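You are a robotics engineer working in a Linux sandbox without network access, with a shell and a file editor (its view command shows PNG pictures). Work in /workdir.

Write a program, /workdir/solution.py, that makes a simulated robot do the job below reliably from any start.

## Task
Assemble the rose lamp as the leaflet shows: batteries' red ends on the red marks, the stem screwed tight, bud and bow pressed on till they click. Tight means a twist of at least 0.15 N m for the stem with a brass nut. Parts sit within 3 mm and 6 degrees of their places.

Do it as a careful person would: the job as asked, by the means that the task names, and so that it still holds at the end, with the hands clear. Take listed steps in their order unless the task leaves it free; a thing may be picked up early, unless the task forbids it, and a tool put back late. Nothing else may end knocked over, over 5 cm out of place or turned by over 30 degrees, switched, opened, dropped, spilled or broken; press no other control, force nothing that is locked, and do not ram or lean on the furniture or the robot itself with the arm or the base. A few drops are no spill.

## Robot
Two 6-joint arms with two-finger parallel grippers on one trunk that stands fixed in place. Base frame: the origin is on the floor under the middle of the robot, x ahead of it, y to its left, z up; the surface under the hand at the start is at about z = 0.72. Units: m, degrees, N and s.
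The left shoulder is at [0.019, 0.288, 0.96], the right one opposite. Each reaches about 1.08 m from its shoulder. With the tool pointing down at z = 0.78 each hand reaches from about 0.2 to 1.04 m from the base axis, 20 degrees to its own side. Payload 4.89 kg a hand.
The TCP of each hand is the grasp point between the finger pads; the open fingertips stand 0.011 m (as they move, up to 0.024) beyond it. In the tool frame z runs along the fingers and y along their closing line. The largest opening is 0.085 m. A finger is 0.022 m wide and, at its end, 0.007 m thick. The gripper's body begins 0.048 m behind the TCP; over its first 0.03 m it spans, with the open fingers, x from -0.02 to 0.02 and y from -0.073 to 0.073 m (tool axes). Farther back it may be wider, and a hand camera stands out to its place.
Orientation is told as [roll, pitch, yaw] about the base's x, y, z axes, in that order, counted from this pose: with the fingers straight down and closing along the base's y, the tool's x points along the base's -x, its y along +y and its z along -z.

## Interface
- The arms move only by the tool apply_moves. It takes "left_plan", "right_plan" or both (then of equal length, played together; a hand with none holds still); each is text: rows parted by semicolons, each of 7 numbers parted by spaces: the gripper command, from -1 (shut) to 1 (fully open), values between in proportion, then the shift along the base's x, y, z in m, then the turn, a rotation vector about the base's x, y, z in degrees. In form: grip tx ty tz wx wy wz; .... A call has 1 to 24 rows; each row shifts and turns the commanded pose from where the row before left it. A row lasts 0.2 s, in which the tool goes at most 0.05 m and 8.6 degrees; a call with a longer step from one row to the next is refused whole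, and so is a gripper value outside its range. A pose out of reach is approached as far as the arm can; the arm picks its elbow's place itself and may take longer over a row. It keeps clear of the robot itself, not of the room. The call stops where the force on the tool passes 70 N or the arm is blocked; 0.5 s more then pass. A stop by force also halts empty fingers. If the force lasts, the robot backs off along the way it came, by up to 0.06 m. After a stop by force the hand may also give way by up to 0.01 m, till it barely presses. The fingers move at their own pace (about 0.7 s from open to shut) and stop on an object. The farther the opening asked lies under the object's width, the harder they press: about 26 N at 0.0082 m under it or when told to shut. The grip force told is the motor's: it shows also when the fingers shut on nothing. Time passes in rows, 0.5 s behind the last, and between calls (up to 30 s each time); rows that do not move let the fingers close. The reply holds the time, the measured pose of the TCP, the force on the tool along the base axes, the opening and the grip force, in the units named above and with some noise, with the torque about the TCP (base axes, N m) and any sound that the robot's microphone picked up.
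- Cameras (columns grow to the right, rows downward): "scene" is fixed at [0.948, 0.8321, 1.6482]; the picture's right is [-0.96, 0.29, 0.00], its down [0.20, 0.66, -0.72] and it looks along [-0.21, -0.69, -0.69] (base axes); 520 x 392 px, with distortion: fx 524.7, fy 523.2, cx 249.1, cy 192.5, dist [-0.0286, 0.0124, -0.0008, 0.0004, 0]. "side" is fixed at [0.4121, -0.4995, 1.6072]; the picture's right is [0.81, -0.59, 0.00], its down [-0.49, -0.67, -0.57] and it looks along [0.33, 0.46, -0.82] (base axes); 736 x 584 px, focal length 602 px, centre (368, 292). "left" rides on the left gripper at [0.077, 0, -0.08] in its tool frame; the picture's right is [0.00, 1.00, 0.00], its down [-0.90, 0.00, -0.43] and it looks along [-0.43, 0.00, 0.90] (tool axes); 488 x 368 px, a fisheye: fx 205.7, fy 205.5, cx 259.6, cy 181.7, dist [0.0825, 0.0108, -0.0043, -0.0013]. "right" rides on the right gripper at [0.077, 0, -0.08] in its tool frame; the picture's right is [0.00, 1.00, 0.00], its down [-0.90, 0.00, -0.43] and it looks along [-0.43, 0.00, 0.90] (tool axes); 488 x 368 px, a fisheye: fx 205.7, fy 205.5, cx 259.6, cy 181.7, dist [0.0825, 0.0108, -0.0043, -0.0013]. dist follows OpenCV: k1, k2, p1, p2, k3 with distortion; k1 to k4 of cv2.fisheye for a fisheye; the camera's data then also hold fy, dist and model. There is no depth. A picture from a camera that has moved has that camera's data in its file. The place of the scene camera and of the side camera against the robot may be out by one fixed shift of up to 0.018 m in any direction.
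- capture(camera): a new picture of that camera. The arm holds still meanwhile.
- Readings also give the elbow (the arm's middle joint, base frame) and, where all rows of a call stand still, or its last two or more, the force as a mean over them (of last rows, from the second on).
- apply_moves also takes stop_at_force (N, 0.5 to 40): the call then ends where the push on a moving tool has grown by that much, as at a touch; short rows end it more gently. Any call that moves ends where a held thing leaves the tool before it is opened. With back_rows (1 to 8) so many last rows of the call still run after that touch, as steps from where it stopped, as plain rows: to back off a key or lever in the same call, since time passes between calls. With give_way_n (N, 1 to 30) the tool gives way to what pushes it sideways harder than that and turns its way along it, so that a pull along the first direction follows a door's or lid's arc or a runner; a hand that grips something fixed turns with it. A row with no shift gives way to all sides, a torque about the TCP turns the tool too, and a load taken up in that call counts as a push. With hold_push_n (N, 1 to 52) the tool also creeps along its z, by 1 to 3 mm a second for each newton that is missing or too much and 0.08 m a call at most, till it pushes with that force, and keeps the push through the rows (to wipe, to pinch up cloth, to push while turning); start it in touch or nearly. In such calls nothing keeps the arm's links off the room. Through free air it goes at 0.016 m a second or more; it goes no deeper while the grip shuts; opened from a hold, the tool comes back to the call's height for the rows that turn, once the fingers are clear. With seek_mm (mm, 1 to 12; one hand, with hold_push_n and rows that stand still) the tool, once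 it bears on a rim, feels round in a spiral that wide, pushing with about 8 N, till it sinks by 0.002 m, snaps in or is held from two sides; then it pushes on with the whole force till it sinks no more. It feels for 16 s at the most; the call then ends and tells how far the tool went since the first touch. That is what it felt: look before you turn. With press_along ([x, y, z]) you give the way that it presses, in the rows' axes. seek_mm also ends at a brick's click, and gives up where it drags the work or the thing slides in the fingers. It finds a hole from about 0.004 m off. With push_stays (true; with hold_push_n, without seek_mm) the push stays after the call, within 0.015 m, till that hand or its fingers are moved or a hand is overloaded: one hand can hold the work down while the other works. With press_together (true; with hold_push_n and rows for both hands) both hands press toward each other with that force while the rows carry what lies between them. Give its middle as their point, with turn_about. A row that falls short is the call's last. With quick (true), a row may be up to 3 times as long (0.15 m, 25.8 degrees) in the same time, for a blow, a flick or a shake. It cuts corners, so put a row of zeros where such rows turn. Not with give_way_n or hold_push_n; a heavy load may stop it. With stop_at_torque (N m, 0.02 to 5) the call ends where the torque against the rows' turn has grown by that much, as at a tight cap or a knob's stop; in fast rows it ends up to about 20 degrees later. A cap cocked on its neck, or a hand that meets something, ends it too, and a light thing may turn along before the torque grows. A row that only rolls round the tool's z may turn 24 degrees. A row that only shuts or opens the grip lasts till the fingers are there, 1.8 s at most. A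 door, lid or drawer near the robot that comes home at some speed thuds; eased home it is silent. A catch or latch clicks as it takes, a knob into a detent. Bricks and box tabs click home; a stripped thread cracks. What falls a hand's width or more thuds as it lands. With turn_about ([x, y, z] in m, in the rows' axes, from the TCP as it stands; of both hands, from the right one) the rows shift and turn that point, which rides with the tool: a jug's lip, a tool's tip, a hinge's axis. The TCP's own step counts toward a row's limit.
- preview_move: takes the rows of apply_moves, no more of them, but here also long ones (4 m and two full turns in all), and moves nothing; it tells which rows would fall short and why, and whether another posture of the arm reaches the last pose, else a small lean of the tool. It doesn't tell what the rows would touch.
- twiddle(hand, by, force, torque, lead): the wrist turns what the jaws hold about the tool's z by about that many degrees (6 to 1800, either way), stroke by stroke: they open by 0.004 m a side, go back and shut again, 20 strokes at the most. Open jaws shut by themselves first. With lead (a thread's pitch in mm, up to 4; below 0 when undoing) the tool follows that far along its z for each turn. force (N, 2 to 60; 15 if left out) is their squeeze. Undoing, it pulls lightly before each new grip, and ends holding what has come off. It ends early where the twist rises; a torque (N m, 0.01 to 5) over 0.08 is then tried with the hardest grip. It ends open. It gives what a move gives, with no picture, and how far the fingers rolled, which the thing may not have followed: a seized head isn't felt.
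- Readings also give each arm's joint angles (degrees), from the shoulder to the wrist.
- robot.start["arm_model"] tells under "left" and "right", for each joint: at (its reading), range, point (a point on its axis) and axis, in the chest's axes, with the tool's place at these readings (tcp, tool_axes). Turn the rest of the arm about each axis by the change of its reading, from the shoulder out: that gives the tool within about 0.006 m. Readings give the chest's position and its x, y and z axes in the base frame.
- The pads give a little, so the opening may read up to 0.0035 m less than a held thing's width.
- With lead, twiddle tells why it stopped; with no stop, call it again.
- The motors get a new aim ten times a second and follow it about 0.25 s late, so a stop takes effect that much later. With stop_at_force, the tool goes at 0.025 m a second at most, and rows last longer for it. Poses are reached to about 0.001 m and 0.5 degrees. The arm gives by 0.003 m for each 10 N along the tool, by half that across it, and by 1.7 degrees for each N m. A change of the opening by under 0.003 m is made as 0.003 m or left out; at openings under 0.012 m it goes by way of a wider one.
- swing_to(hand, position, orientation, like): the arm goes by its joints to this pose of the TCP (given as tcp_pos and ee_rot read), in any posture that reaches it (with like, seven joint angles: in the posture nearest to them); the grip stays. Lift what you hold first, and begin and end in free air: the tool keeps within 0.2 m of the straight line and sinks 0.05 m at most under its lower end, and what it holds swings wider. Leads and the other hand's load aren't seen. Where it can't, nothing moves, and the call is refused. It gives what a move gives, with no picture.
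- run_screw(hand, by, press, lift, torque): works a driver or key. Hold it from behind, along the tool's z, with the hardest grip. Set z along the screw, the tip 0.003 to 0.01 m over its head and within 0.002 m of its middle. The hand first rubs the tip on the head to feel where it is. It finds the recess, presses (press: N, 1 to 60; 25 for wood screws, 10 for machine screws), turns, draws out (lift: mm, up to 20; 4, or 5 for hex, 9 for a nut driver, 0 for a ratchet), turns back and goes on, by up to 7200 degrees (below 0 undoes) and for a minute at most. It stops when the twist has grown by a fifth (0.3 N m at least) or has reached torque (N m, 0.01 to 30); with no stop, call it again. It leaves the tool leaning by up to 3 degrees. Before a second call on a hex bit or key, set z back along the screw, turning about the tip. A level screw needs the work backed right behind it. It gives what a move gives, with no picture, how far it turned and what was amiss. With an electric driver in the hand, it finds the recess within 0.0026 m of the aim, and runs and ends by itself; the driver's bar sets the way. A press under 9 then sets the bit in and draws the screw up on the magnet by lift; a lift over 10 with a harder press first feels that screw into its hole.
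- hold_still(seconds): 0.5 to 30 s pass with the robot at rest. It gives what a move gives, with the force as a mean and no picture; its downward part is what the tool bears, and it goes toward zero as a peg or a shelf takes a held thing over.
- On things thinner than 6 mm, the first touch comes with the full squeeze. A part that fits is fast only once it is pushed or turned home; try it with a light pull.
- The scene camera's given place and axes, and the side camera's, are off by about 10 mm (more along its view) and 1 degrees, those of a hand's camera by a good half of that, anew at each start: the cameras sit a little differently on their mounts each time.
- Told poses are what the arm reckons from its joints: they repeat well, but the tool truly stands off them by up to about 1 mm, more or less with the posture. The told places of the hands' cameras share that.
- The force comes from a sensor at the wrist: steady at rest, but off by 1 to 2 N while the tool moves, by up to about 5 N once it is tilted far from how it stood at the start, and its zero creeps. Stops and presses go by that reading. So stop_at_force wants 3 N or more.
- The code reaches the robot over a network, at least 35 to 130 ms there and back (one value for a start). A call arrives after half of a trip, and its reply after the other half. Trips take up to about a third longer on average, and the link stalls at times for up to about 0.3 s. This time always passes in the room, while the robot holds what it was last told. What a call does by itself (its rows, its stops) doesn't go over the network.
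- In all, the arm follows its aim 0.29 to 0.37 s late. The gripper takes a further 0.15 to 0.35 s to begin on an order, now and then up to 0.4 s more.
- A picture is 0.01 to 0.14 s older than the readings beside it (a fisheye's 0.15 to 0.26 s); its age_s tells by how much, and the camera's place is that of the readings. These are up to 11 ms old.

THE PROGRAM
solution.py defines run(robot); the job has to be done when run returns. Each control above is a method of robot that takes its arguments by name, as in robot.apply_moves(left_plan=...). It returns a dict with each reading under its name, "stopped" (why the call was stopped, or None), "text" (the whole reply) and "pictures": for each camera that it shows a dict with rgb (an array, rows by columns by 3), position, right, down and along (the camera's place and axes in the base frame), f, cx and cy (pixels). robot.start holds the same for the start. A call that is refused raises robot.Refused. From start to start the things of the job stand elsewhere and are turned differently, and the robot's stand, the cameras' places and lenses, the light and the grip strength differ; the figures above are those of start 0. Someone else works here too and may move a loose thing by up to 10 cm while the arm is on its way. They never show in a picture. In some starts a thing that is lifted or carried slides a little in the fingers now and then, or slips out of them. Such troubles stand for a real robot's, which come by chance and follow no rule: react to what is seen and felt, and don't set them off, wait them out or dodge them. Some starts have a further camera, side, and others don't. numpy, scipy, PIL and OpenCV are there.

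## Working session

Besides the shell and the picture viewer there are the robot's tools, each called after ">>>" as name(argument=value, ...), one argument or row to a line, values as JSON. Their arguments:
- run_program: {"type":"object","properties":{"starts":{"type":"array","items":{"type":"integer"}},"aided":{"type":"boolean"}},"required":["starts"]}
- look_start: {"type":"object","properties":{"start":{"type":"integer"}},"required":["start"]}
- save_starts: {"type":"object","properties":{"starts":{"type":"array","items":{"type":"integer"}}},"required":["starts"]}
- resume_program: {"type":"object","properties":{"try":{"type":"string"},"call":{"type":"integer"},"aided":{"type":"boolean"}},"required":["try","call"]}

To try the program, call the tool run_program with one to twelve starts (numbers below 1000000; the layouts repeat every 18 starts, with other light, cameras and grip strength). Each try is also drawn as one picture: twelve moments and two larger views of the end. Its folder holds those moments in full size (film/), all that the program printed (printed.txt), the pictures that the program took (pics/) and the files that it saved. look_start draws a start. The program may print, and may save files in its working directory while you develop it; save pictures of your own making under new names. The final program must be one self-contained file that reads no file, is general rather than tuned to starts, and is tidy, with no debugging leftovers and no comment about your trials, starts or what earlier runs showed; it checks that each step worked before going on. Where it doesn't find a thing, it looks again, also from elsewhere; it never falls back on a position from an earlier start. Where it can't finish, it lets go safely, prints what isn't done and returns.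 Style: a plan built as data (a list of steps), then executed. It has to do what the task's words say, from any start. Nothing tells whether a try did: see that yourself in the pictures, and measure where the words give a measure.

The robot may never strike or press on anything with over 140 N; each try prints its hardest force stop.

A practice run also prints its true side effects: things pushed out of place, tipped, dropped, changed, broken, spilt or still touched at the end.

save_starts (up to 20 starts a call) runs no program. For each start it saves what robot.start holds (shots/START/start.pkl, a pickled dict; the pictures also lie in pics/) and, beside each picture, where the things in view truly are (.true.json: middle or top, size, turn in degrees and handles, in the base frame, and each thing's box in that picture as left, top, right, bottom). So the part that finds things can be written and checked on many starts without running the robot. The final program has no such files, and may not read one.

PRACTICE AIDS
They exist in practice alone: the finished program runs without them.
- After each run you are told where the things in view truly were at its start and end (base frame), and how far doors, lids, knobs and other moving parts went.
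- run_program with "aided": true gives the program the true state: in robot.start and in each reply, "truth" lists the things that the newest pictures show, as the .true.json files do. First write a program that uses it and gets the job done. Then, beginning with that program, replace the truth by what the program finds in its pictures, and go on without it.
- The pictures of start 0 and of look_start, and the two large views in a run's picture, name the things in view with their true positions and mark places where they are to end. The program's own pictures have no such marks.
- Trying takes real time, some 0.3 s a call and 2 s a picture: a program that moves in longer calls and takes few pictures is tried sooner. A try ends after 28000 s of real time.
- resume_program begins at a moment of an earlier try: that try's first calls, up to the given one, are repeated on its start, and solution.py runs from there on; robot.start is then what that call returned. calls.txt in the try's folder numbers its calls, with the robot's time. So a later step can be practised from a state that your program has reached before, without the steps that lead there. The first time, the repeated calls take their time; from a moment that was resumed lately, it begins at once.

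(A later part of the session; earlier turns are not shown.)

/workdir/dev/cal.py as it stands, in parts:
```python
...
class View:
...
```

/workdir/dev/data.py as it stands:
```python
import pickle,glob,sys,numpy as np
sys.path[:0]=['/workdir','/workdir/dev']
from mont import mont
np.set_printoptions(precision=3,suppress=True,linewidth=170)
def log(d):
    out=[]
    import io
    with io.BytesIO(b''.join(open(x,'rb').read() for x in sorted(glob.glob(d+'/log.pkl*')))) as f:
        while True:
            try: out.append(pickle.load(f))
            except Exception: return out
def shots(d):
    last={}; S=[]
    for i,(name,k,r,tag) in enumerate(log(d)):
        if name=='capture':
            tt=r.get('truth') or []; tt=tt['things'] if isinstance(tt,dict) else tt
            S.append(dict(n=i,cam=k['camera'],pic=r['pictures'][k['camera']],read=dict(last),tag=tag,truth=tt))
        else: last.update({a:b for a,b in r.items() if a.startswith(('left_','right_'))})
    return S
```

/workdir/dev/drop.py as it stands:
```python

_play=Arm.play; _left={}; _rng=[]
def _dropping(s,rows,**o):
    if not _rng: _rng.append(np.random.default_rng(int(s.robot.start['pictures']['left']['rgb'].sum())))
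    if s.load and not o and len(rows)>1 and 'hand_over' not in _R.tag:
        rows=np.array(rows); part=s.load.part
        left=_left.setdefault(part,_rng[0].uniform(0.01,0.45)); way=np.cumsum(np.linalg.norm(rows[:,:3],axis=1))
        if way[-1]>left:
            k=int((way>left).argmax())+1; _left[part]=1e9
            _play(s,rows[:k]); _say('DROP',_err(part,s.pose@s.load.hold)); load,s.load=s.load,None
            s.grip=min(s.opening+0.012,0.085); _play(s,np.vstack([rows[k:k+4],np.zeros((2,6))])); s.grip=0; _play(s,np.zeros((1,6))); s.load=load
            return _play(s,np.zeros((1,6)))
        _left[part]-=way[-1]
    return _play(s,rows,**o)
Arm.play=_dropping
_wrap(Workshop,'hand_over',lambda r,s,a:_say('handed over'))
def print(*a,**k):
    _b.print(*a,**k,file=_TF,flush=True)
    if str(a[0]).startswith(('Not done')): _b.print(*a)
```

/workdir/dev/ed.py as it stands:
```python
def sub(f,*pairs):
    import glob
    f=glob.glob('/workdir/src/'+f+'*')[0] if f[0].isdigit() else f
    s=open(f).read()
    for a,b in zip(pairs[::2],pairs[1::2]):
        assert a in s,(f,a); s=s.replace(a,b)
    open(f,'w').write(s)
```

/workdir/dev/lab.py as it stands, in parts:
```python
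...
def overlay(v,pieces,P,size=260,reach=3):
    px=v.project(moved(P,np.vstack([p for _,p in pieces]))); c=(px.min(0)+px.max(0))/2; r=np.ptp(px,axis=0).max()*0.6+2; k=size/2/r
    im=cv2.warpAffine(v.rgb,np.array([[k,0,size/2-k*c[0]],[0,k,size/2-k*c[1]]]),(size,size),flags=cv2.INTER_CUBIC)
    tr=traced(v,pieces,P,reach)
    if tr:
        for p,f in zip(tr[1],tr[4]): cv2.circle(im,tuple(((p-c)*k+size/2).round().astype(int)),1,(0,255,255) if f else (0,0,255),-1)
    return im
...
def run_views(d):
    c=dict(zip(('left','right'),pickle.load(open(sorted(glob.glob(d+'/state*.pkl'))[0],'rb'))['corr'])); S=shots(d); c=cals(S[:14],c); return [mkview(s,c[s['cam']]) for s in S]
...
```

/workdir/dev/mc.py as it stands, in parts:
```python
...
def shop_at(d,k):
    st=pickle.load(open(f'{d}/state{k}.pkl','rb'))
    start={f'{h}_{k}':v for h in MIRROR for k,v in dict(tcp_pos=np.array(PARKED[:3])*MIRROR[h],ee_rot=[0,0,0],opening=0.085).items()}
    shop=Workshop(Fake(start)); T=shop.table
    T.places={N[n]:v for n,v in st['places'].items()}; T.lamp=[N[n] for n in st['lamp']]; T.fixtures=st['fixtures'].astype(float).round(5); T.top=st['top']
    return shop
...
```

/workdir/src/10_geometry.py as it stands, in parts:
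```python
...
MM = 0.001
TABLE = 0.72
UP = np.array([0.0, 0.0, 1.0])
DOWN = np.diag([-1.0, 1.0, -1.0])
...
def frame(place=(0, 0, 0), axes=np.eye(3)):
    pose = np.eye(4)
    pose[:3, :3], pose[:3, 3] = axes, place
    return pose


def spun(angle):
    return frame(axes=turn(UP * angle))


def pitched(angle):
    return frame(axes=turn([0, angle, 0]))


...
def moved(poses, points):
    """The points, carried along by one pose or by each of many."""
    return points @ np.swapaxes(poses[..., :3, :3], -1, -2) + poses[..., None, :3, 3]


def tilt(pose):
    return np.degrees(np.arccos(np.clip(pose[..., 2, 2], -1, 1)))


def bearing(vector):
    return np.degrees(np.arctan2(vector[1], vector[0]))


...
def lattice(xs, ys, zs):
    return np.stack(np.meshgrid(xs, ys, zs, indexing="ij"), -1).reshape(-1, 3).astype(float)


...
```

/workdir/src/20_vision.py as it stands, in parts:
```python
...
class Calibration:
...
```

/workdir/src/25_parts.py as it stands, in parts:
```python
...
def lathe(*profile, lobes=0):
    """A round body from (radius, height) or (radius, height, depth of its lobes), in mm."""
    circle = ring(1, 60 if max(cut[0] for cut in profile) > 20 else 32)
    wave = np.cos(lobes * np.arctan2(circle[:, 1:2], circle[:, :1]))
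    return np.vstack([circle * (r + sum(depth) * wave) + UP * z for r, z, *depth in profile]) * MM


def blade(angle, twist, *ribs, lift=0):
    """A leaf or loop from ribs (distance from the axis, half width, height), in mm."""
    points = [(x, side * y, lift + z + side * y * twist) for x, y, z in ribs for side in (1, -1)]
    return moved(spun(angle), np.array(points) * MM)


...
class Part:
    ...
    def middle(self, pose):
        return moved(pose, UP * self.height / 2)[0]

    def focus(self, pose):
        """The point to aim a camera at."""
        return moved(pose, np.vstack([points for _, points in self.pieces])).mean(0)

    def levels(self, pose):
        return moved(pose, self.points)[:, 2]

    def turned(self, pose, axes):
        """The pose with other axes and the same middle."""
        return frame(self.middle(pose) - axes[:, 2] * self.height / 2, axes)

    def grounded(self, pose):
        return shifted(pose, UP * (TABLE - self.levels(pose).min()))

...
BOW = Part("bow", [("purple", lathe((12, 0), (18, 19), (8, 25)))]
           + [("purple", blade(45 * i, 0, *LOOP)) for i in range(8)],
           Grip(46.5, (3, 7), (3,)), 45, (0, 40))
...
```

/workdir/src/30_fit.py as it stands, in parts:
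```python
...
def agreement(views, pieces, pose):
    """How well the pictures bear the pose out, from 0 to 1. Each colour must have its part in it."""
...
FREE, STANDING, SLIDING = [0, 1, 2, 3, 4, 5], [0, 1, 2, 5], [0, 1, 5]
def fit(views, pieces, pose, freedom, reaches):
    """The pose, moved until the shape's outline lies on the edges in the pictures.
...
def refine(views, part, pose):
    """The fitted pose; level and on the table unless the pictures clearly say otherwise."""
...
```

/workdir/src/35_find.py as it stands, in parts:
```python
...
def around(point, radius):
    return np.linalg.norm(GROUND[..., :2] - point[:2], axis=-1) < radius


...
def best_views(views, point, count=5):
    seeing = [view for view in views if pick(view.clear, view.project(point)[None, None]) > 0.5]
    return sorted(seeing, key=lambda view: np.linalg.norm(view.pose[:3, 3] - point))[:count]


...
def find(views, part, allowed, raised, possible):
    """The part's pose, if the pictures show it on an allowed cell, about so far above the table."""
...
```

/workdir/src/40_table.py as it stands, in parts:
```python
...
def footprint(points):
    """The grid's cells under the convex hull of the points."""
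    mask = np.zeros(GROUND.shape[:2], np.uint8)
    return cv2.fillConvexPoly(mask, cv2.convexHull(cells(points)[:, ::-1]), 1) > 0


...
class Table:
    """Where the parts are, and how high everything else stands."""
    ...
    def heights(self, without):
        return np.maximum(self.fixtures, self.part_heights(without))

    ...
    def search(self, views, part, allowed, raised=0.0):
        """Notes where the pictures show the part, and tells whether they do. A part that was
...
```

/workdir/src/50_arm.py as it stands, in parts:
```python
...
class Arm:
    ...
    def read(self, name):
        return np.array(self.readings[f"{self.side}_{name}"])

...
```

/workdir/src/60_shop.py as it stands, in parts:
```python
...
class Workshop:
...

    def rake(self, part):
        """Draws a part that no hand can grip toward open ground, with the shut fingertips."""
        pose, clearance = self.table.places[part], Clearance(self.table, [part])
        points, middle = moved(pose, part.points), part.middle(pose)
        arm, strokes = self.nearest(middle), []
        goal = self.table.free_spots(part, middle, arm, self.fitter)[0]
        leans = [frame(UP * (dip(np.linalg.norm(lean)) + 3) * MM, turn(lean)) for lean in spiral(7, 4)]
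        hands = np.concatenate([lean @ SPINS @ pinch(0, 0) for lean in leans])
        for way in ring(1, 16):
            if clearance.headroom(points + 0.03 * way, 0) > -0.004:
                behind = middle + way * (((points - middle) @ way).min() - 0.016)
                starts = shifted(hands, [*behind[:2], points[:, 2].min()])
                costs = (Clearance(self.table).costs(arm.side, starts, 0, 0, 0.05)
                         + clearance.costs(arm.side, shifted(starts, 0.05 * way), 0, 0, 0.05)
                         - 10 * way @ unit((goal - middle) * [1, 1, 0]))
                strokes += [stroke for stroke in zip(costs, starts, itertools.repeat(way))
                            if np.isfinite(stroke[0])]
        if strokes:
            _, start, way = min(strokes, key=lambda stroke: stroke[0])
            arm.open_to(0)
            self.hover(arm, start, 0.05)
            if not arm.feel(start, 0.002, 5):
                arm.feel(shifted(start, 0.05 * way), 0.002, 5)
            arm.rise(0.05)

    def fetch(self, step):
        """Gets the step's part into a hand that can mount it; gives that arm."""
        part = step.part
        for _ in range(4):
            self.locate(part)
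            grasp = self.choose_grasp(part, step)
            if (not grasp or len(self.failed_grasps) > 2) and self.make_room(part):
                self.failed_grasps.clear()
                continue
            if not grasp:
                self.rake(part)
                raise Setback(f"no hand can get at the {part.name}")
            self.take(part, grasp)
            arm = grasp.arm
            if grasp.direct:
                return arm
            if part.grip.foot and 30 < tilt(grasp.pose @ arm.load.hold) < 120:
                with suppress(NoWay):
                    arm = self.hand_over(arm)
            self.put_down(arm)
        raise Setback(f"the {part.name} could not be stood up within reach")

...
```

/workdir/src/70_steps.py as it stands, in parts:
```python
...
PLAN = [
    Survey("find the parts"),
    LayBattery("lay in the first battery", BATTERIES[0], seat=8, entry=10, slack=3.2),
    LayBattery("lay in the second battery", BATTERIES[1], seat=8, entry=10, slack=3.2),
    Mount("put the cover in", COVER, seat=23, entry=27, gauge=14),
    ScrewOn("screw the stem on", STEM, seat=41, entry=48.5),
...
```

```bash
cd /workdir; ./py - <<'E'
import re
s=open('src/60_shop.py').read()
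a=s.index('    def rake('); b=s.index('    def fetch(')
open('dev/rake_unused.txt','w').write(s[a:b])
s=(s[:a]+s[b:]).replace('                self.rake(part)\n','')
open('src/60_shop.py','w').write(s)
E
sed "s/if s.load and not o/if s.load and s.load.part in (RED_CUP,PINK_CUP,BUD,BOW,CALYX) and not o/; s/uniform(0.01,0.45)/uniform(0.02,0.3)/" dev/drop.py > dev/drop2.py; ./mk dev/drop2.py
```

```text
(no output)
```

>>> run_program(
  starts=[91,94,97,100,103,106],
  aided=true,
)

```text
start 91: the program ran to its end; ended at 2972 s after 1609 calls; force stops 0; side effects: none; picture: runs/061_start91/film.png
truly, at the start (base frame, m): round lamp base middle [0.78, -0.03, 0.745], turned -87.0 degrees; white battery with a red end middle [0.893, -0.006, 0.727], turned 34.0 degrees; white battery with a red end middle [0.667, -0.176, 0.727], turned -86.0 degrees; moss green cover middle [0.848, -0.21, 0.729], turned -92.0 degrees; sleeve with two leaves middle [0.66, 0.089, 0.737], turned -160.0 degrees; pale green calyx middle [0.825, 0.113, 0.738], turned 31.0 degrees; wide red petal cup middle [1.005, 0.325, 0.737], turned -145.0 degrees; narrow pink petal cup middle [0.792, 0.223, 0.749], turned -5.0 degrees; clear dome middle [0.714, -0.289, 0.813], turned -94.0 degrees; stem with a brass nut middle [0.657, 0.26, 0.729], turned 177.0 degrees; cream light bud middle [0.731, 0.172, 0.739], turned -94.0 degrees; purple rosette bow middle [0.747, -0.149, 0.732], turned -65.0 degrees; gold grooved post middle [0.785, 0.355, 0.812], turned -180.0 degrees; yellow posy middle [0.73, 0.355, 0.754], turned -90.0 degrees; gold grooved post middle [0.785, 0.435, 0.812], turned -180.0 degrees; white name card middle [0.67, 0.395, 0.745], turned -90.0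 degrees
truly, at the end (base frame, m): round lamp base middle [0.781, -0.032, 0.745], turned -105.0 degrees; white battery with a red end middle [0.808, -0.039, 0.735], turned 75.0 degrees; white battery with a red end middle [0.754, -0.025, 0.735], turned -105.0 degrees; moss green cover middle [0.781, -0.032, 0.752], turned -98.0 degrees; sleeve with two leaves middle [0.782, -0.032, 0.791], turned -176.0 degrees; pale green calyx middle [0.779, -0.031, 0.816], turned 148.0 degrees; wide red petal cup middle [0.781, -0.032, 0.839], turned -112.0 degrees; narrow pink petal cup middle [0.781, -0.032, 0.849], turned -82.0 degrees; clear dome middle [0.78, -0.031, 0.84], turned 161.0 degrees; stem with a brass nut middle [0.781, -0.032, 0.803], turned 111.0 degrees; cream light bud middle [0.781, -0.032, 0.861], turned 160.0 degrees; purple rosette bow middle [0.618, -0.093, 0.743], turned -114.0 degrees; pink flower crown middle [0.67, 0.6, 0.751], turned -90.0 degrees; white name card middle [0.67, 0.395, 0.745], turned -90.0 degrees; yellow posy middle [0.73, 0.435, 0.754], turned -90.0 degrees; folded teal t-shirt middle [0.75, -0.522, 0.751], turned -89.0 degrees
Not done: press the bow on.

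start 94: the program ran to its end; ended at 1313 s after 627 calls; force stops 0; side effects: none; picture: runs/061_start94/film.png
truly, at the start (base frame, m): round lamp base middle [0.83, -0.083, 0.745], turned 73.0 degrees; white battery with a red end middle [0.681, -0.109, 0.727], turned -100.0 degrees; white battery with a red end middle [0.948, -0.086, 0.727], turned -44.0 degrees; moss green cover middle [0.91, -0.347, 0.729], turned -9.0 degrees; sleeve with two leaves middle [0.84, 0.103, 0.747], turned -151.0 degrees; pale green calyx middle [0.705, 0.191, 0.728], turned -138.0 degrees; wide red petal cup middle [0.931, 0.245, 0.737], turned 5.0 degrees; narrow pink petal cup middle [0.678, 0.016, 0.739], turned -4.0 degrees; clear dome middle [0.744, -0.305, 0.813], turned 99.0 degrees; stem with a brass nut middle [0.745, 0.088, 0.733], turned 131.0 degrees; cream light bud middle [0.914, -0.225, 0.729], turned -39.0 degrees; purple rosette bow middle [0.664, -0.188, 0.732], turned -100.0 degrees; gold grooved post middle [0.835, 0.305, 0.812], turned -180.0 degrees; yellow posy middle [0.78, 0.305, 0.754], turned -90.0 degrees; white name card middle [0.72, 0.345, 0.745], turned -90.0 degrees; gold grooved post middle [0.835, 0.385, 0.812], turned -180.0 degrees
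truly, at the end (base frame, m): round lamp base middle [0.832, -0.08, 0.745], turned 66.0 degrees; white battery with a red end middle [0.858, -0.091, 0.735], turned 66.0 degrees; white battery with a red end middle [0.807, -0.069, 0.735], turned -114.0 degrees; moss green cover middle [0.832, -0.08, 0.752], turned 14.0 degrees; sleeve with two leaves middle [0.832, -0.08, 0.791], turned 151.0 degrees; pale green calyx middle [0.964, 0.105, 0.728], turned -117.0 degrees; wide red petal cup middle [0.931, 0.245, 0.737], turned 5.0 degrees; narrow pink petal cup middle [0.678, 0.016, 0.739], turned -4.0 degrees; clear dome middle [0.744, -0.305, 0.813], turned 99.0 degrees; stem with a brass nut middle [0.832, -0.08, 0.803], turned 77.0 degrees; cream light bud middle [0.914, -0.225, 0.729], turned -39.0 degrees; purple rosette bow middle [0.664, -0.188, 0.732], turned -100.0 degrees; pink flower crown middle [0.72, 0.55, 0.751], turned -90.0 degrees; white name card middle [0.72, 0.345, 0.745], turned -90.0 degrees; yellow posy middle [0.78, 0.385, 0.754], turned -90.0 degrees
Not done: slide the calyx on; slide the red cup on; slide the pink cup on; press the bud on; put the dome on; press the bow on.

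start 97: the program ran to its end; ended at 3190 s after 1735 calls; force stops 0; side effects: none; picture: runs/061_start97/film.png
truly, at the start (base frame, m): round lamp base middle [0.841, -0.133, 0.745], turned -86.0 degrees; white battery with a red end middle [0.723, -0.114, 0.727], turned -90.0 degrees; white battery with a red end middle [0.662, 0.011, 0.727], turned -167.0 degrees; moss green cover middle [0.852, -0.369, 0.729], turned -171.0 degrees; sleeve with two leaves middle [0.647, 0.089, 0.737], turned -28.0 degrees; pale green calyx middle [0.864, 0.063, 0.729], turned 130.0 degrees; wide red petal cup middle [0.676, 0.175, 0.737], turned 63.0 degrees; narrow pink petal cup middle [0.679, -0.077, 0.745], turned -89.0 degrees; clear dome middle [0.699, -0.357, 0.813], turned 30.0 degrees; stem with a brass nut middle [0.769, 0.098, 0.739], turned -47.0 degrees; cream light bud middle [0.701, -0.209, 0.729], turned 174.0 degrees; purple rosette bow middle [0.831, -0.244, 0.732], turned -167.0 degrees; gold grooved post middle [0.785, 0.255, 0.812], turned -180.0 degrees; yellow posy middle [0.73, 0.255, 0.754], turned -90.0 degrees; gold grooved post middle [0.785, 0.335, 0.812], turned -180.0 degrees; white name card middle [0.67, 0.295, 0.745], turned -90.0 degrees
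truly, at the end (base frame, m): round lamp base middle [0.842, -0.13, 0.745], turned -99.0 degrees; white battery with a red end middle [0.815, -0.126, 0.735], turned -98.0 degrees; white battery with a red end middle [0.87, -0.134, 0.735], turned 81.0 degrees; moss green cover middle [0.842, -0.13, 0.752], turned -165.0 degrees; sleeve with two leaves middle [0.843, -0.13, 0.791], turned -57.0 degrees; pale green calyx middle [0.845, -0.13, 0.816], turned 19.0 degrees; wide red petal cup middle [0.842, -0.131, 0.839], turned -1.0 degrees; narrow pink petal cup middle [0.843, -0.131, 0.849], turned -112.0 degrees; clear dome middle [0.843, -0.129, 0.84], turned -79.0 degrees; stem with a brass nut middle [0.842, -0.13, 0.803], turned 131.0 degrees; cream light bud middle [0.842, -0.13, 0.861], turned 97.0 degrees; purple rosette bow middle [0.843, -0.129, 0.939], turned -152.0 degrees; pink flower crown middle [0.67, 0.5, 0.751], turned -90.0 degrees; white name card middle [0.67, 0.295, 0.745], turned -90.0 degrees; yellow posy middle [0.73, 0.335, 0.754], turned -90.0 degrees; folded teal t-shirt middle [0.75, -0.622, 0.751], turned -89.0 degrees

start 100: the program ran to its end; ended at 2139 s after 1088 calls; force stops 0; side effects: rl calyx on the floor; picture: runs/061_start100/film.png
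truly, at the start (base frame, m): round lamp base middle [0.837, -0.147, 0.745], turned -101.0 degrees; white battery with a red end middle [0.772, -0.052, 0.727], turned 174.0 degrees; white battery with a red end middle [0.683, 0.003, 0.727], turned -25.0 degrees; moss green cover middle [0.843, -0.332, 0.729], turned -124.0 degrees; sleeve with two leaves middle [0.875, 0.092, 0.737], turned 166.0 degrees; pale green calyx middle [0.672, 0.042, 0.728], turned 162.0 degrees; wide red petal cup middle [0.658, 0.142, 0.737], turned -135.0 degrees; narrow pink petal cup middle [0.834, -0.023, 0.749], turned -6.0 degrees; clear dome middle [0.684, -0.381, 0.813], turned -85.0 degrees; stem with a brass nut middle [0.885, 0.183, 0.729], turned -130.0 degrees; cream light bud middle [0.626, -0.126, 0.729], turned -146.0 degrees; purple rosette bow middle [0.721, -0.272, 0.732], turned -73.0 degrees; gold grooved post middle [0.785, 0.255, 0.812], turned -180.0 degrees; yellow posy middle [0.73, 0.255, 0.754], turned -90.0 degrees; gold grooved post middle [0.785, 0.335, 0.812], turned -180.0 degrees; white name card middle [0.67, 0.295, 0.745], turned -90.0 degrees
truly, at the end (base frame, m): round lamp base middle [0.84, -0.146, 0.745], turned -108.0 degrees; white battery with a red end middle [0.867, -0.155, 0.735], turned 72.0 degrees; white battery with a red end middle [0.814, -0.138, 0.735], turned -108.0 degrees; moss green cover middle [0.841, -0.146, 0.752], turned -133.0 degrees; sleeve with two leaves middle [0.841, -0.146, 0.791], turned 135.0 degrees; pale green calyx middle [0.407, 0.181, 0.008], turned 149.0 degrees; wide red petal cup middle [0.658, 0.142, 0.737], turned -135.0 degrees; narrow pink petal cup middle [0.834, -0.023, 0.749], turned -6.0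 degrees; clear dome middle [0.684, -0.381, 0.813], turned -85.0 degrees; stem with a brass nut middle [0.84, -0.146, 0.803], turned -79.0 degrees; cream light bud middle [0.626, -0.126, 0.729], turned -146.0 degrees; purple rosette bow middle [0.721, -0.272, 0.732], turned -73.0 degrees; pink flower crown middle [0.67, 0.5, 0.751], turned -90.0 degrees; white name card middle [0.67, 0.295, 0.745], turned -90.0 degrees; yellow posy middle [0.73, 0.335, 0.754], turned -90.0 degrees; folded teal t-shirt middle [0.75, -0.622, 0.751], turned -89.0 degrees
Not done: slide the calyx on; slide the red cup on; slide the pink cup on; press the bud on; put the dome on; press the bow on.

start 103: the program ran to its end; ended at 3590 s after 1815 calls; force stops 0; side effects: none; picture: runs/061_start103/film.png
truly, at the start (base frame, m): round lamp base middle [0.786, -0.118, 0.745], turned -109.0 degrees; white battery with a red end middle [0.89, 0.125, 0.727], turned 45.0 degrees; white battery with a red end middle [0.885, -0.003, 0.727], turned 2.0 degrees; moss green cover middle [0.895, -0.301, 0.729], turned -136.0 degrees; sleeve with two leaves middle [0.649, 0.12, 0.737], turned 132.0 degrees; pale green calyx middle [0.785, 0.022, 0.738], turned 51.0 degrees; wide red petal cup middle [0.744, 0.142, 0.748], turned -116.0 degrees; narrow pink petal cup middle [0.648, 0.253, 0.739], turned 78.0 degrees; clear dome middle [0.699, -0.328, 0.813], turned 86.0 degrees; stem with a brass nut middle [0.822, 0.102, 0.739], turned -57.0 degrees; cream light bud middle [0.882, 0.04, 0.729], turned -25.0 degrees; purple rosette bow middle [0.628, -0.083, 0.732], turned -172.0 degrees; gold grooved post middle [0.785, 0.305, 0.812], turned -180.0 degrees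; yellow posy middle [0.73, 0.305, 0.754], turned -90.0 degrees; gold grooved post middle [0.785, 0.385, 0.812], turned -180.0 degrees; white name card middle [0.67, 0.345, 0.745], turned -90.0 degrees
truly, at the end (base frame, m): round lamp base middle [0.786, -0.112, 0.745], turned -115.0 degrees; white battery with a red end middle [0.76, -0.1, 0.735], turned -115.0 degrees; white battery with a red end middle [0.811, -0.123, 0.735], turned 65.0 degrees; moss green cover middle [0.786, -0.111, 0.752], turned -127.0 degrees; sleeve with two leaves middle [0.785, -0.112, 0.791], turned 117.0 degrees; pale green calyx middle [0.787, -0.112, 0.816], turned 2.0 degrees; wide red petal cup middle [0.786, -0.112, 0.839], turned -9.0 degrees; narrow pink petal cup middle [0.786, -0.112, 0.849], turned 52.0 degrees; clear dome middle [0.786, -0.111, 0.84], turned -127.0 degrees; stem with a brass nut middle [0.786, -0.112, 0.803], turned -129.0 degrees; cream light bud middle [0.786, -0.112, 0.861], turned -153.0 degrees; purple rosette bow middle [0.929, -0.567, 0.742], turned -76.0 degrees; pink flower crown middle [0.67, 0.55, 0.751], turned -90.0 degrees; white name card middle [0.67, 0.345, 0.745], turned -90.0 degrees; yellow posy middle [0.73, 0.385, 0.754], turned -90.0 degrees; folded teal t-shirt middle [0.75, -0.572, 0.751], turned -89.0 degrees
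Not done: press the bow on.

start 106: the program ran to its end; ended at 2795 s after 1454 calls; force stops 0; side effects: none; picture: runs/061_start106/film.png
truly, at the start (base frame, m): round lamp base middle [0.753, 0.07, 0.745], turned 179.0 degrees; white battery with a red end middle [0.595, 0.382, 0.727], turned -125.0 degrees; white battery with a red end middle [0.618, 0.196, 0.727], turned 86.0 degrees; moss green cover middle [0.831, -0.18, 0.729], turned 70.0 degrees; sleeve with two leaves middle [0.902, 0.413, 0.737], turned -34.0 degrees; pale green calyx middle [0.777, 0.36, 0.738], turned 98.0 degrees; wide red petal cup middle [0.646, 0.106, 0.74], turned -144.0 degrees; narrow pink petal cup middle [0.697, 0.394, 0.739], turned 101.0 degrees; clear dome middle [0.676, -0.204, 0.813], turned -94.0 degrees; stem with a brass nut middle [0.591, 0.274, 0.728], turned -169.0 degrees; cream light bud middle [0.83, 0.273, 0.729], turned 81.0 degrees; purple rosette bow middle [0.691, -0.101, 0.732], turned 150.0 degrees; gold grooved post middle [0.735, 0.455, 0.812], turned -180.0 degrees; yellow posy middle [0.68, 0.455, 0.754], turned -90.0 degrees; white name card middle [0.62, 0.495, 0.745], turned -90.0 degrees; folded teal t-shirt middle [0.7, -0.422, 0.751], turned -89.0 degrees
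truly, at the end (base frame, m): round lamp base middle [0.755, 0.066, 0.745], turned 172.0 degrees; white battery with a red end middle [0.759, 0.093, 0.735], turned 172.0 degrees; white battery with a red end middle [0.751, 0.038, 0.735], turned -8.0 degrees; moss green cover middle [0.755, 0.065, 0.752], turned 77.0 degrees; sleeve with two leaves middle [0.755, 0.065, 0.791], turned -36.0 degrees; pale green calyx middle [0.756, 0.067, 0.816], turned 73.0 degrees; wide red petal cup middle [0.755, 0.066, 0.839], turned -172.0 degrees; narrow pink petal cup middle [0.755, 0.066, 0.849], turned 100.0 degrees; clear dome middle [0.755, 0.065, 0.84], turned -19.0 degrees; stem with a brass nut middle [0.755, 0.066, 0.803], turned -150.0 degrees; cream light bud middle [0.755, 0.066, 0.861], turned 67.0 degrees; purple rosette bow middle [0.755, 0.065, 0.939], turned 101.0 degrees; white name card middle [0.62, 0.495, 0.745], turned -90.0 degrees; yellow posy middle [0.68, 0.535, 0.754], turned -90.0 degrees; yellow posy middle [0.68, 0.455, 0.754], turned -90.0 degrees; gold grooved post middle [0.735, 0.535, 0.812], turned -180.0 degrees
```

```bash
cd /workdir; ./keep 061; for d in runs/061_*; do echo "## $d"; grep "DROP\|Setback" $d/trace.txt | sed "s/| err.*//; s/Setback at '[a-z ]*'//; s/  */ /g" | uniq -c | sed 's/  */ /g' | tr '\n' ';'; echo; done; W=150 ./tl 061_start91 "DROP bow" | head -30; echo;  W=150 ./tl 061_start94 "DROP calyx" | head -8
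```

```text
## runs/061_start100
 1 588 DROP calyx [ 0.7216 -0.0048 0.818 ] tilt 0 ; 1 : the calyx slipped out of the fingers.; 9 : the calyx was not found.;
## runs/061_start103
 1 587 DROP calyx [0.7099 0.0774 0.7913] tilt 0 ; 1 : the calyx slipped out of the fingers.; 1 735 DROP red cup [0.6993 0.0843 0.8336] tilt 0 ; 1 : the red cup slipped out of the fingers.; 1 870 DROP pink cup [0.6483 0.2541 0.7816] tilt 0 ; 1 : the pink cup slipped out of the fingers.; 1 986 DROP bud [0.8827 0.0396 0.7937] tilt 90 ; 1 : the bud slipped out of the fingers.; 1 1229 DROP bow [ 0.7351 -0.0984 0.9515] tilt 0 ; 1 : the bow slipped out of the fingers.; 9 : the bow was not found.;
## runs/061_start106
 1 : the stem does not find its way in.; 1 : the leaf sleeve has slid in the fingers.; 1 737 DROP calyx [0.7767 0.3571 0.8141] tilt 0 ; 1 : the calyx slipped out of the fingers.; 1 863 DROP red cup [0.6581 0.1503 0.8106] tilt 41 ; 1 : the red cup slipped out of the fingers.; 1 : the red cup has turned in the fingers.; 1 1028 DROP pink cup [0.7084 0.1732 0.864 ] tilt 0 ; 1 : the pink cup slipped out of the fingers.; 1 1120 DROP bud [0.6353 0.2694 0.8058] tilt 19 ; 2 : the bud slipped out of the fingers.; 1 1392 DROP bow [ 0.691 -0.1016 0.7749] tilt 0 ; 1 : the bow slipped out of the fingers.;
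## runs/061_start91
 1 487 DROP calyx [0.6599 0.1077 0.7872] tilt 0 ; 1 : the calyx slipped out of the fingers.; 1 654 DROP red cup [0.9853 0.3134 0.8463] tilt 1 ; 1 : the red cup slipped out of the fingers.; 1 783 DROP pink cup [0.717 0.195 0.8061] tilt 0 ; 1 : the pink cup slipped out of the fingers.; 1 903 DROP bud [0.6595 0.1214 0.7526] tilt 0 ; 1 : the bud slipped out of the fingers.; 1 1046 DROP bow [ 0.7462 -0.1493 0.8933] tilt 0 ; 1 : the bow slipped out of the fingers.; 9 : the bow was not found.;
## runs/061_start94
 1 526 DROP calyx [0.7965 0.0426 0.8531] tilt 0 ; 1 : the calyx slipped out of the fingers.; 9 : no hand can get at the calyx.;
## runs/061_start97
 1 529 DROP calyx [0.8237 0.0576 0.7935] tilt 8 ; 1 : the calyx slipped out of the fingers.; 1 673 DROP red cup [0.7046 0.1415 0.8192] tilt 0 ; 1 : the red cup slipped out of the fingers.; 5 : the pink cup was not found.; 1 1311 DROP pink cup [ 0.7214 -0.0948 0.8724] tilt 0 ; 1 : the pink cup slipped out of the fingers.; 1 1418 DROP bud [ 0.7008 -0.2089 0.7694] tilt 89 ; 2 : the bud slipped out of the fingers.; 1 1672 DROP bow [ 0.8308 -0.2438 0.8711] tilt 0 ; 1 : the bow slipped out of the fingers.;
 1046 DROP bow [ 0.7462 -0.1493 0.8933] tilt 0 | err [ -0.8 -0.3 160.3] 0
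 >> 1047 1961.2 ['heard: thud']
Setback at 'press the bow on': the bow slipped out of the fingers.
Setback at 'press the bow on': the bow was not found.
 1121 survey missing []
Setback at 'press the bow on': the bow was not found.
 1190 survey missing []
Setback at 'press the bow on': the bow was not found.
 1259 survey missing []
Setback at 'press the bow on': the bow was not found.
 1328 survey missing ['bow']
Setback at 'press the bow on': the bow was not found.
 1389 survey missing []
Setback at 'press the bow on': the bow was not found.
 1458 survey missing []
Setback at 'press the bow on': the bow was not found.
 1528 survey missing []
Setback at 'press the bow on': the bow was not found.
 1598 survey missing []
Setback at 'press the bow on': the bow was not found.
Not done: press the bow on.

 526 DROP calyx [0.7965 0.0426 0.8531] tilt 0 | err [ 91.5 -147.4 125.1] 0
 >> 527 1135.0 ['heard: thud']
Setback at 'slide the calyx on': the calyx slipped out of the fingers.
 553 locate calyx [0.9657 0.1072 0.7276] tilt 180 | err [ 1.7 2.2 -0.4] 180
Setback at 'slide the calyx on': no hand can get at the calyx.
 562 locate calyx [0.9657 0.1071 0.7276] tilt 180 | err [ 1.7 2.1 -0.4] 180
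Setback at 'slide the calyx on': no hand can get at the calyx.
 571 locate calyx [0.9656 0.107 0.7277] tilt 179 | err [ 1.6 2. -0.3] 180
```

```bash
cd /workdir; W=150 ./tl 061_start97 "Done: slide the red" "DROP pink" | head -30; ./py - <<'E'
from lab import *
ims=[]
for d,name,n0,n1 in (('061_start91','bow',1047,1135),('061_start103','bow',1230,1320),('061_start97','pink petal',780,900)):
    V=[v for v in run_views('runs/'+d) if n0<=v.s['n']<=n1]
    t=[t for v in V for t in v.s['truth'] if name in t['name']]; print(d,[(x['centre'],x['tilt'],x['yaw']) for x in (t[0],t[-1])],[v.s['n'] for v in V]); c=np.array(t[-1]['centre'])
    pickle.dump([(v.picture,v.tool,v.opening,v.calibration.mount,v.calibration.wood,v.s['n']) for v in V],open(f'dev/views_{d}.pkl','wb'))
    ims.append(np.hstack([overlay(v,[('red',c+lattice((-.025,.025),(-.025,.025),(0,.001)))],frame(),250) for v in best_views(V,c,5)]))
cv2.imwrite('v/a.png',np.vstack(ims)[...,::-1])
E
```

```text
Done: slide the red cup on.
Setback at 'slide the pink cup on': the pink cup was not found.
 876 survey missing []
Setback at 'slide the pink cup on': the pink cup was not found.
 972 survey missing []
Setback at 'slide the pink cup on': the pink cup was not found.
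 1068 survey missing []
Setback at 'slide the pink cup on': the pink cup was not found.
 1164 survey missing []
Setback at 'slide the pink cup on': the pink cup was not found.
 1261 survey missing []
 1297 locate pink cup [ 0.6804 -0.0764 0.7392] tilt 0 | err [ 1.4 0.6 -5.8] 0
 1297 grasp right direct tilt 0 open 0.051 roll -5 cost 0.00
 1310 took 0.0329 seen-hold [-3.9 0.3 0. ]
 1311 DROP pink cup [ 0.7214 -0.0948 0.8724] tilt 0 | err [ 42.4 -17.8 127.4] 0
061_start91 [([0.618, -0.093, 0.743], 90, -114.0), ([0.618, -0.093, 0.743], 90, -114.0)] [1054, 1057, 1060, 1066, 1070, 1074, 1078, 1082, 1086, 1090, 1096, 1100, 1104, 1108, 1113, 1117, 1121, 1124, 1127, 1130]
061_start103 [([0.929, -0.567, 0.742], 90, -76.0), ([0.929, -0.567, 0.742], 90, -76.0)] [1237, 1240, 1244, 1250, 1254, 1258, 1262, 1266, 1270, 1274, 1280, 1284, 1288, 1292, 1297, 1301, 1305, 1309, 1312, 1316]
061_start97 [([0.679, -0.077, 0.745], 0, -89.0), ([0.679, -0.077, 0.745], 0, -89.0)] [782, 785, 788, 791, 794, 797, 800, 803, 806, 809, 812, 815, 821, 825, 829, 833, 837, 841, 845, 851, 855, 859, 863, 868, 872, 876, 879, 882, 885, 888, 891, 894, 897, 900]
```

View /workdir/v/a.png

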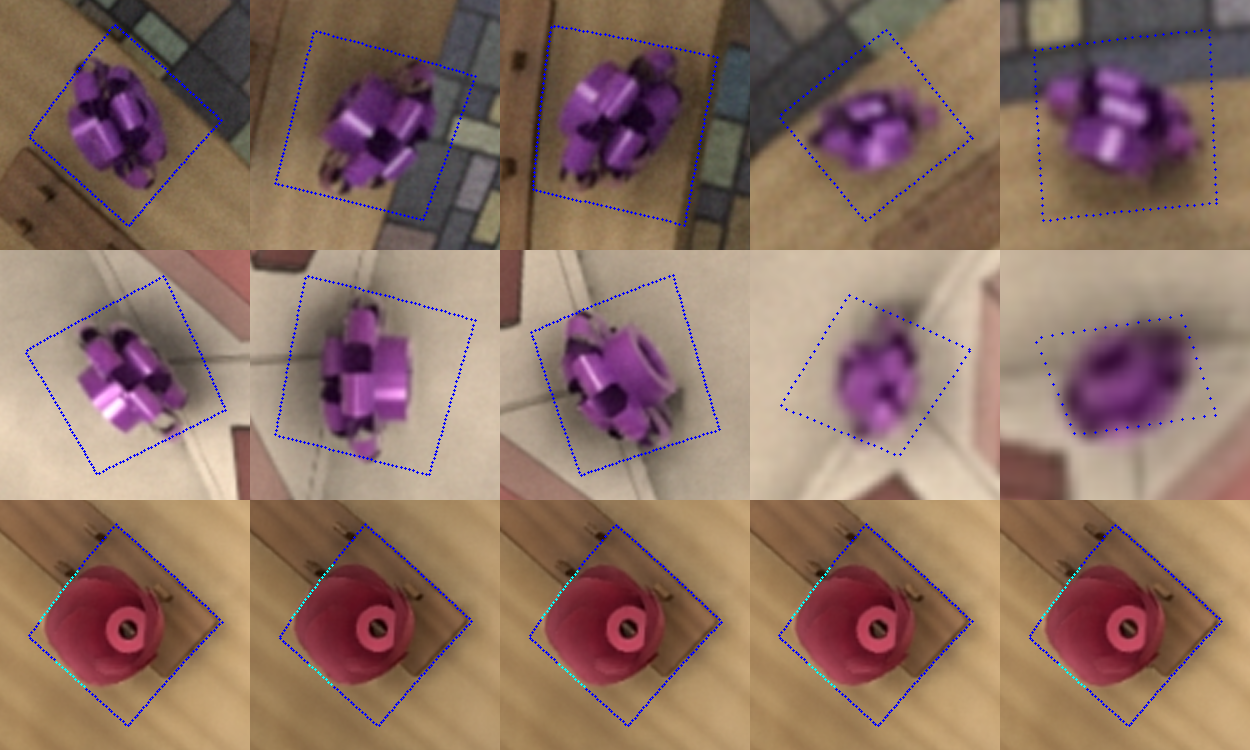

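```bash
cd /workdir; cat > dev/ground.py <<'E'
from lab import *
import sys,re
from mc import shop_at
TN={'base':'lamp base','first battery':'battery','second battery':'battery','stem':'brass','red cup':'red petal','pink cup':'pink petal','leaf sleeve':'sleeve'}
for d in sorted(glob.glob('runs/05[678]_*')+glob.glob('runs/061_*'))[int(sys.argv[1])::2]:
    V=run_views(d); ns=[pickle.load(open(f'{d}/state{k}.pkl','rb'))['n'] for k in range(13) if os.path.exists(f'{d}/state{k}.pkl')]
    for k in range(1,len(ns)):
        if k==5: continue
        shop=shop_at(d,k-1); T=shop.table; part=[p for p in T.places if p.name==PLAN[k].part.name]
        if not part: continue
        part=part[0]
        W=[v for v in V if ns[k-1]<v.s['n']<=ns[k] and v.s['tag'].endswith('locate')][:3]
        if len(W)<3: continue
        known=T.places[part]; pose=find(W,part,around(part.focus(known),0.02),part.levels(known).min()-TABLE,lambda p:True)
        if pose is None: print(d[-8:],part.name,'none'); continue
        under, foot = footprint(moved(pose, part.points)), part.levels(pose).min()
        t=min([t for v in W for t in v.s['truth'] if TN.get(part.name,part.name) in t['name']],key=lambda t:np.linalg.norm(t['centre']-part.middle(pose)))
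        a=np.median([agreement([v],part.pieces,pose) for v in W])
        if (T.heights([part])[under] == TABLE).mean() > 0.7 and TABLE+1e-4<foot < TABLE + 0.011:
            g=fit(W, part.pieces, part.grounded(pose), SLIDING, (4, 3, 3))
            print(d[-8:],part.name,'foot %.1f'%((foot-TABLE)/MM),'a %.2f -> %.2f'%(agreement(W,part.pieces,pose),agreement(W,part.pieces,g)),'err',((part.middle(pose)-t['centre'])/MM).round(1),((part.middle(g)-t['centre'])/MM).round(1),flush=True)
        elif a<0.53: print(d[-8:],part.name,'low %.2f'%a)
E
time (OMP_NUM_THREADS=1 ./py dev/ground.py 0 > /tmp/m0 2>&1 & OMP_NUM_THREADS=1 ./py dev/ground.py 1 > /tmp/m1 2>&1; wait); cat /tmp/m0 /tmp/m1 | sort -k2,3
```

```text
_start88 bud low 0.53
_start80 dome low 0.51
_start81 leaf sleeve foot 5.5 a 0.71 -> 0.42 err [ 0.6 -0.2 -0.5] [ 0.9  0.6 -6. ]
_start79 pink cup foot 5.7 a 0.86 -> 0.46 err [ 1.  -0.1 -0.1] [ 1.8  0.6 -5.8]
_start97 pink cup foot 5.9 a 0.81 -> 0.36 err [ 0.5 -0.2  0.1] [ 1.6  0.5 -5.8]
real	1m1.718s
user	1m52.974s
sys	0m3.916s
```

```bash
cd /workdir; ./py - <<'E'
from ed import sub
sub('40','''            pose = fit(seeing, part.pieces, part.grounded(pose), SLIDING, (4, 3, 3))
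''','''            lying = fit(seeing, part.pieces, part.grounded(pose), SLIDING, (4, 3, 3))
            loss = agreement(seeing, part.pieces, pose) - agreement(seeing, part.pieces, lying)
            pose = lying if loss < 0.17 else pose
''')
sub('25','45, (0, 40))','45, (0, 40, 90))')
sub('35','''    if (ripple < 0.07) == (tilt(bow) > 90):''','''    if (ripple < 0.07) == (tilt(bow) > 90) or 70 < tilt(bow) < 110:''')
E
cat >> dev/lab.py <<'E'
def saved_views(name):
    V=[]
    for p,t,o,m,w,*n in pickle.load(open(f'dev/views_{name}.pkl','rb')):
        V.append(View(p,t,o,Calibration(m,w))); V[-1].n=n
    return V
E
./py - <<'E'
from lab import *
ims=[]
for d,c in (('061_start91',[0.618,-0.093,0.743]),('061_start103',[0.929,-0.567,0.742])):
    V=saved_views(d); c=np.array(c)
    for W in (V[:3],V[3:17],V[17:20]):
        p=find(W,BOW,around(c,0.05),0,lambda p:True)
        print(d,p is not None and ((BOW.middle(p)-c)/MM,round(tilt(p)),round(bearing(p[:3,2])),[round(agreement([v],BOW.pieces,p),2) for v in best_views(W,c,3)]))
    if p is not None:
        q=refine(W,BOW,fit(W,BOW.pieces,BOW.turned(p,p[:3,:3]@DOWN),FREE,(6,4))); print('flipped',round(tilt(q)),round(bearing(q[:3,2])),agreement(W,BOW.pieces,q),agreement(W,BOW.pieces,p))
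        ims.append(np.hstack([overlay(v,BOW.pieces,p,330) for v in W]))
cv2.imwrite('v/a.png',np.vstack(ims)[...,::-1])
E
```

```text
061_start91 (array([-2.573, -0.935,  1.438]), 92, -38, [np.float64(0.37), np.float64(0.5), np.float64(0.43)])
061_start91 (array([-0.836, -1.076,  1.033]), 85, 154, [np.float64(0.56), np.float64(0.47), np.float64(0.49)])
061_start91 False
061_start103 False
061_start103 (array([0.747, 0.696, 2.186]), 93, -163, [np.float64(0.6), np.float64(0.63), np.float64(0.5)])
061_start103 (array([0.503, 0.672, 2.065]), 88, 18, [np.float64(0.47), np.float64(0.48), np.float64(0.43)])
flipped 92 -171 0.4105706117898003 0.4865346526841577
```

View /workdir/v/a.png

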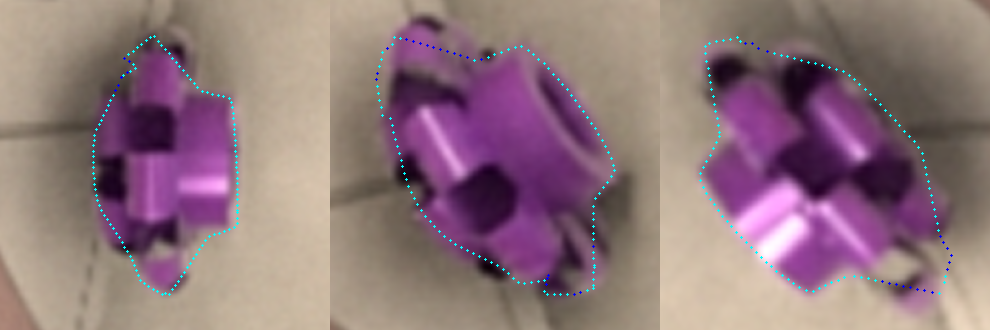

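```bash
cd /workdir; cat > dev/bowfit.py <<'E'
from lab import *
sets=[]
for d,c,b in (('061_start91',[0.618,-0.093,0.743],156),('061_start103',[0.929,-0.567,0.742],14)):
    V=saved_views(d); c=np.array(c); W=V[17:20]
    sets.append((W,[BOW.turned(frame(c-UP*0.0125),(spun(b)@pitched(90)@spun(s))[:3,:3]) for s in (0,22.5)]))
for d in ('056_start72','057_start79','058_start85','058_start88'):
    V=run_views('runs/'+d); W=[v for v in V if v.s['tag'].endswith('locate')][-3:]
    c=np.array([t for t in W[0].s['truth'] if 'bow' in t['name']][0]['centre']); sets.append((W,[find(W,BOW,around(c,0.02),0,lambda p:True)]))
def model(x):
    return [("purple", lathe((x[0], 0), (x[0], 12))),("purple",lathe((x[1],x[2]),(x[3],25)))]+[("purple", blade(45*i,0,(x[4],x[5],x[6]),(x[7],x[5],x[8]),(x[9],x[5],x[10]),(x[11],x[5],x[12]))) for i in range(8)]
x=np.array([12.2,17,19,10, 10,5.1,9, 20,9.5, 24,14, 20,19.])
def poses(pc): return [max((fit(W,pc,p,FREE,(6,4,3,3)) for p in P),key=lambda p:agreement(W,pc,p)) for W,P in sets]
print('old',[round(agreement(W,BOW.pieces,p),2) for (W,_),p in zip(sets,poses(BOW.pieces))])
for it in range(4):
    P=poses(model(x)); f=lambda x:sum(w*agreement(W,model(x),p) for (W,_),p,w in zip(sets,P,(2,2,1,1,1,1)))
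    print(x,[round(agreement(W,model(x),p),2) for (W,_),p in zip(sets,P)])
    best=f(x)
    for i in range(len(x)):
        for s in (1.5,-1.5,.6,-.6,.3,-.3):
            y=x.copy(); y[i]+=s
            if (v:=f(y))>best: best,x=v,y
P=poses(model(x)); print(x,[round(agreement(W,model(x),p),2) for (W,_),p in zip(sets,P)],[round(bearing(p[2])) for p in P[:2]])
cv2.imwrite('v/a.png',np.vstack([np.hstack([overlay(v,model(x),p,260) for v in W]) for (W,_),p in list(zip(sets,P))[:3]])[...,::-1])
E
./py dev/bowfit.py | sed 's/np.float64//g'
```

```text
old [(0.43), (0.5), (0.78), (0.81), (0.8), (0.79)]
[12.2 17.  19.  10.  10.   5.1  9.  20.   9.5 24.  14.  20.  19. ] [(0.44), (0.49), (0.74), (0.76), (0.72), (0.73)]
[12.5 18.2 18.4 11.8  9.4  4.8  9.9 20.9  9.5 24.  13.7 17.6 18.7] [(0.48), (0.59), (0.8), (0.82), (0.78), (0.8)]
[12.2 18.2 18.7 11.5  8.5  4.8 10.2 21.2  9.5 24.  13.7 16.7 19. ] [(0.51), (0.58), (0.79), (0.82), (0.78), (0.8)]
[12.2 18.2 18.7 11.5  7.9  4.8 10.2 21.2  9.5 24.  13.4 16.7 19. ] [(0.5), (0.57), (0.8), (0.82), (0.78), (0.8)]
[11.9 17.9 19.  11.2  7.9  4.8 10.2 22.1  9.8 24.  13.4 16.7 19. ] [(0.53), (0.57), (0.8), (0.82), (0.78), (0.8)] [169, 154]
```

View /workdir/v/a.png

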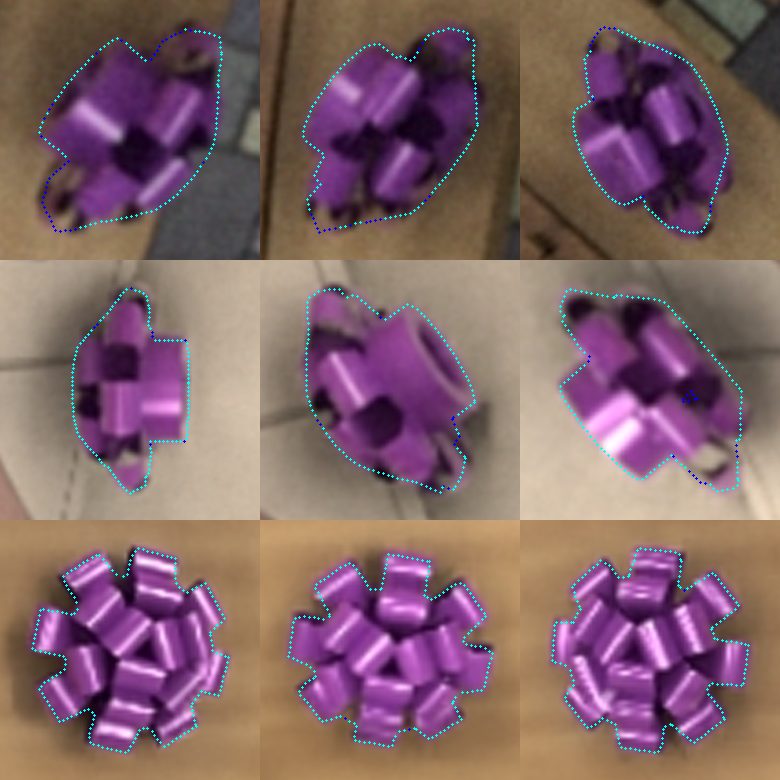

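```bash
cd /workdir; ./py - <<'E'
from ed import sub
sub('25','LOOP = (8, 5.1, 2), (24.1, 5.1, 13.8), (21.2, 5.1, 17.9)','LOOP = (8, 4.8, 10), (22, 4.8, 9.7), (24, 4.8, 13.5), (17, 4.8, 19)',
'[("purple", lathe((12, 0), (18, 19), (8, 25)))]','[("purple", lathe((12, 0), (12, 19))), ("purple", lathe((18, 19), (11, 25)))]')
E
cat > dev/bowtest.py <<'E'
from lab import *
def trial(name,W,c,tl):
    T=Table(); T.fixtures[:]=TABLE
    ok=T.search(W,BOW,around(c,0.05))
    if not ok: return print(name,tl,'none')
    p=T.places[BOW]; print(name,tl,((BOW.middle(p)-c)/MM).round(1),round(tilt(p)),round(bearing(p[:3,2])),round(np.median([agreement([v],BOW.pieces,p) for v in best_views(W,c,3)]),2))
for d,c in (('061_start91',[0.618,-0.093,0.743]),('061_start103',[0.929,-0.567,0.742])):
    V=saved_views(d)
    for W in (V[3:17],V[17:20]): trial(d,W,np.array(c),90)
for f in sorted(glob.glob('runs/0[456]*/trace.txt')):
    L=[l.split() for l in open(f) if 'locate bow' in l and 'true tilt' in l]
    L=[l for l in L if l[-1]!='0' or '061' in f or '058' in f]
    if not L: continue
    try: V=run_views(f[:-10])
    except Exception as e: print(f,e); continue
    for l in L[:4]:
        W=[v for v in V if v.s['n']<=int(l[0])][-3:]; t=[t for v in W for t in v.s['truth'] if 'bow' in t['name']][-1]
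        trial(f[5:-10],W,np.array(t['centre']),t['tilt'])
E
./py dev/bowtest.py
```

```text
061_start91 90 [-0.6 -0.5  1.3] 86 153 0.54
061_start91 90 [-0.6 -1.7  1.4] 90 155 0.51
061_start103 90 [0.2 0.7 2.2] 90 14 0.64
061_start103 90 [ 0.4 -0.   2.3] 88 14 0.56
numpy/_core/fromnumeric.py:3860: RuntimeWarning: Mean of empty slice.
  return _methods._mean(a, axis=axis, dtype=dtype,
numpy/_core/_methods.py:144: RuntimeWarning: invalid value encountered in scalar divide
  ret = ret.dtype.type(ret / rcount)
Traceback (most recent call last):
  File "/workdir/dev/bowtest.py", line 17, in <module>
    W=[v for v in V if v.s['n']<=int(l[0])][-3:]; t=[t for v in W for t in v.s['truth'] if 'bow' in t['name']][-1]
                                                    ~~~~~~~~~~~~~~~~~~~~~~~~~~~~~~~~~~~~~~~~~~~~~~~~~~~~~~~~~~^^^^
IndexError: list index out of range
```

```bash
cd /workdir; sed -i 's/    for l in L\[:4\]:/    for l in L[:4] if V else ():/' dev/bowtest.py; ./py -W ignore dev/bowtest.py | tail -n +5
```

```text
058_start84 0 [ 0.1 -0.1  0.5] 0 -94 0.76
058_start85 0 [0.2 0.1 0.5] 0 90 0.71
058_start86 0 [ 0.4 -0.1  0.5] 0 139 0.78
058_start87 0 [-0.1  0.2  0.5] 0 -61 0.77
058_start88 0 [0.2 0.1 0.5] 0 75 0.75
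058_start89 0 [ 0.  -0.1  0.5] 0 -82 0.72
061_start103 0 [0.4 0.4 0.5] 0 108 0.69
061_start106 0 [ 0.1 -0.5  0.5] 0 112 0.77
061_start106 0 [-0.1 -0.2  0.5] 0 -65 0.78
061_start91 0 [-0.4 -0.5  0.5] 0 -144 0.8
061_start97 0 [0.2 0.3 0.5] 0 -163 0.78
061_start97 0 [0.7 0.4 0.5] 0 124 0.77
```

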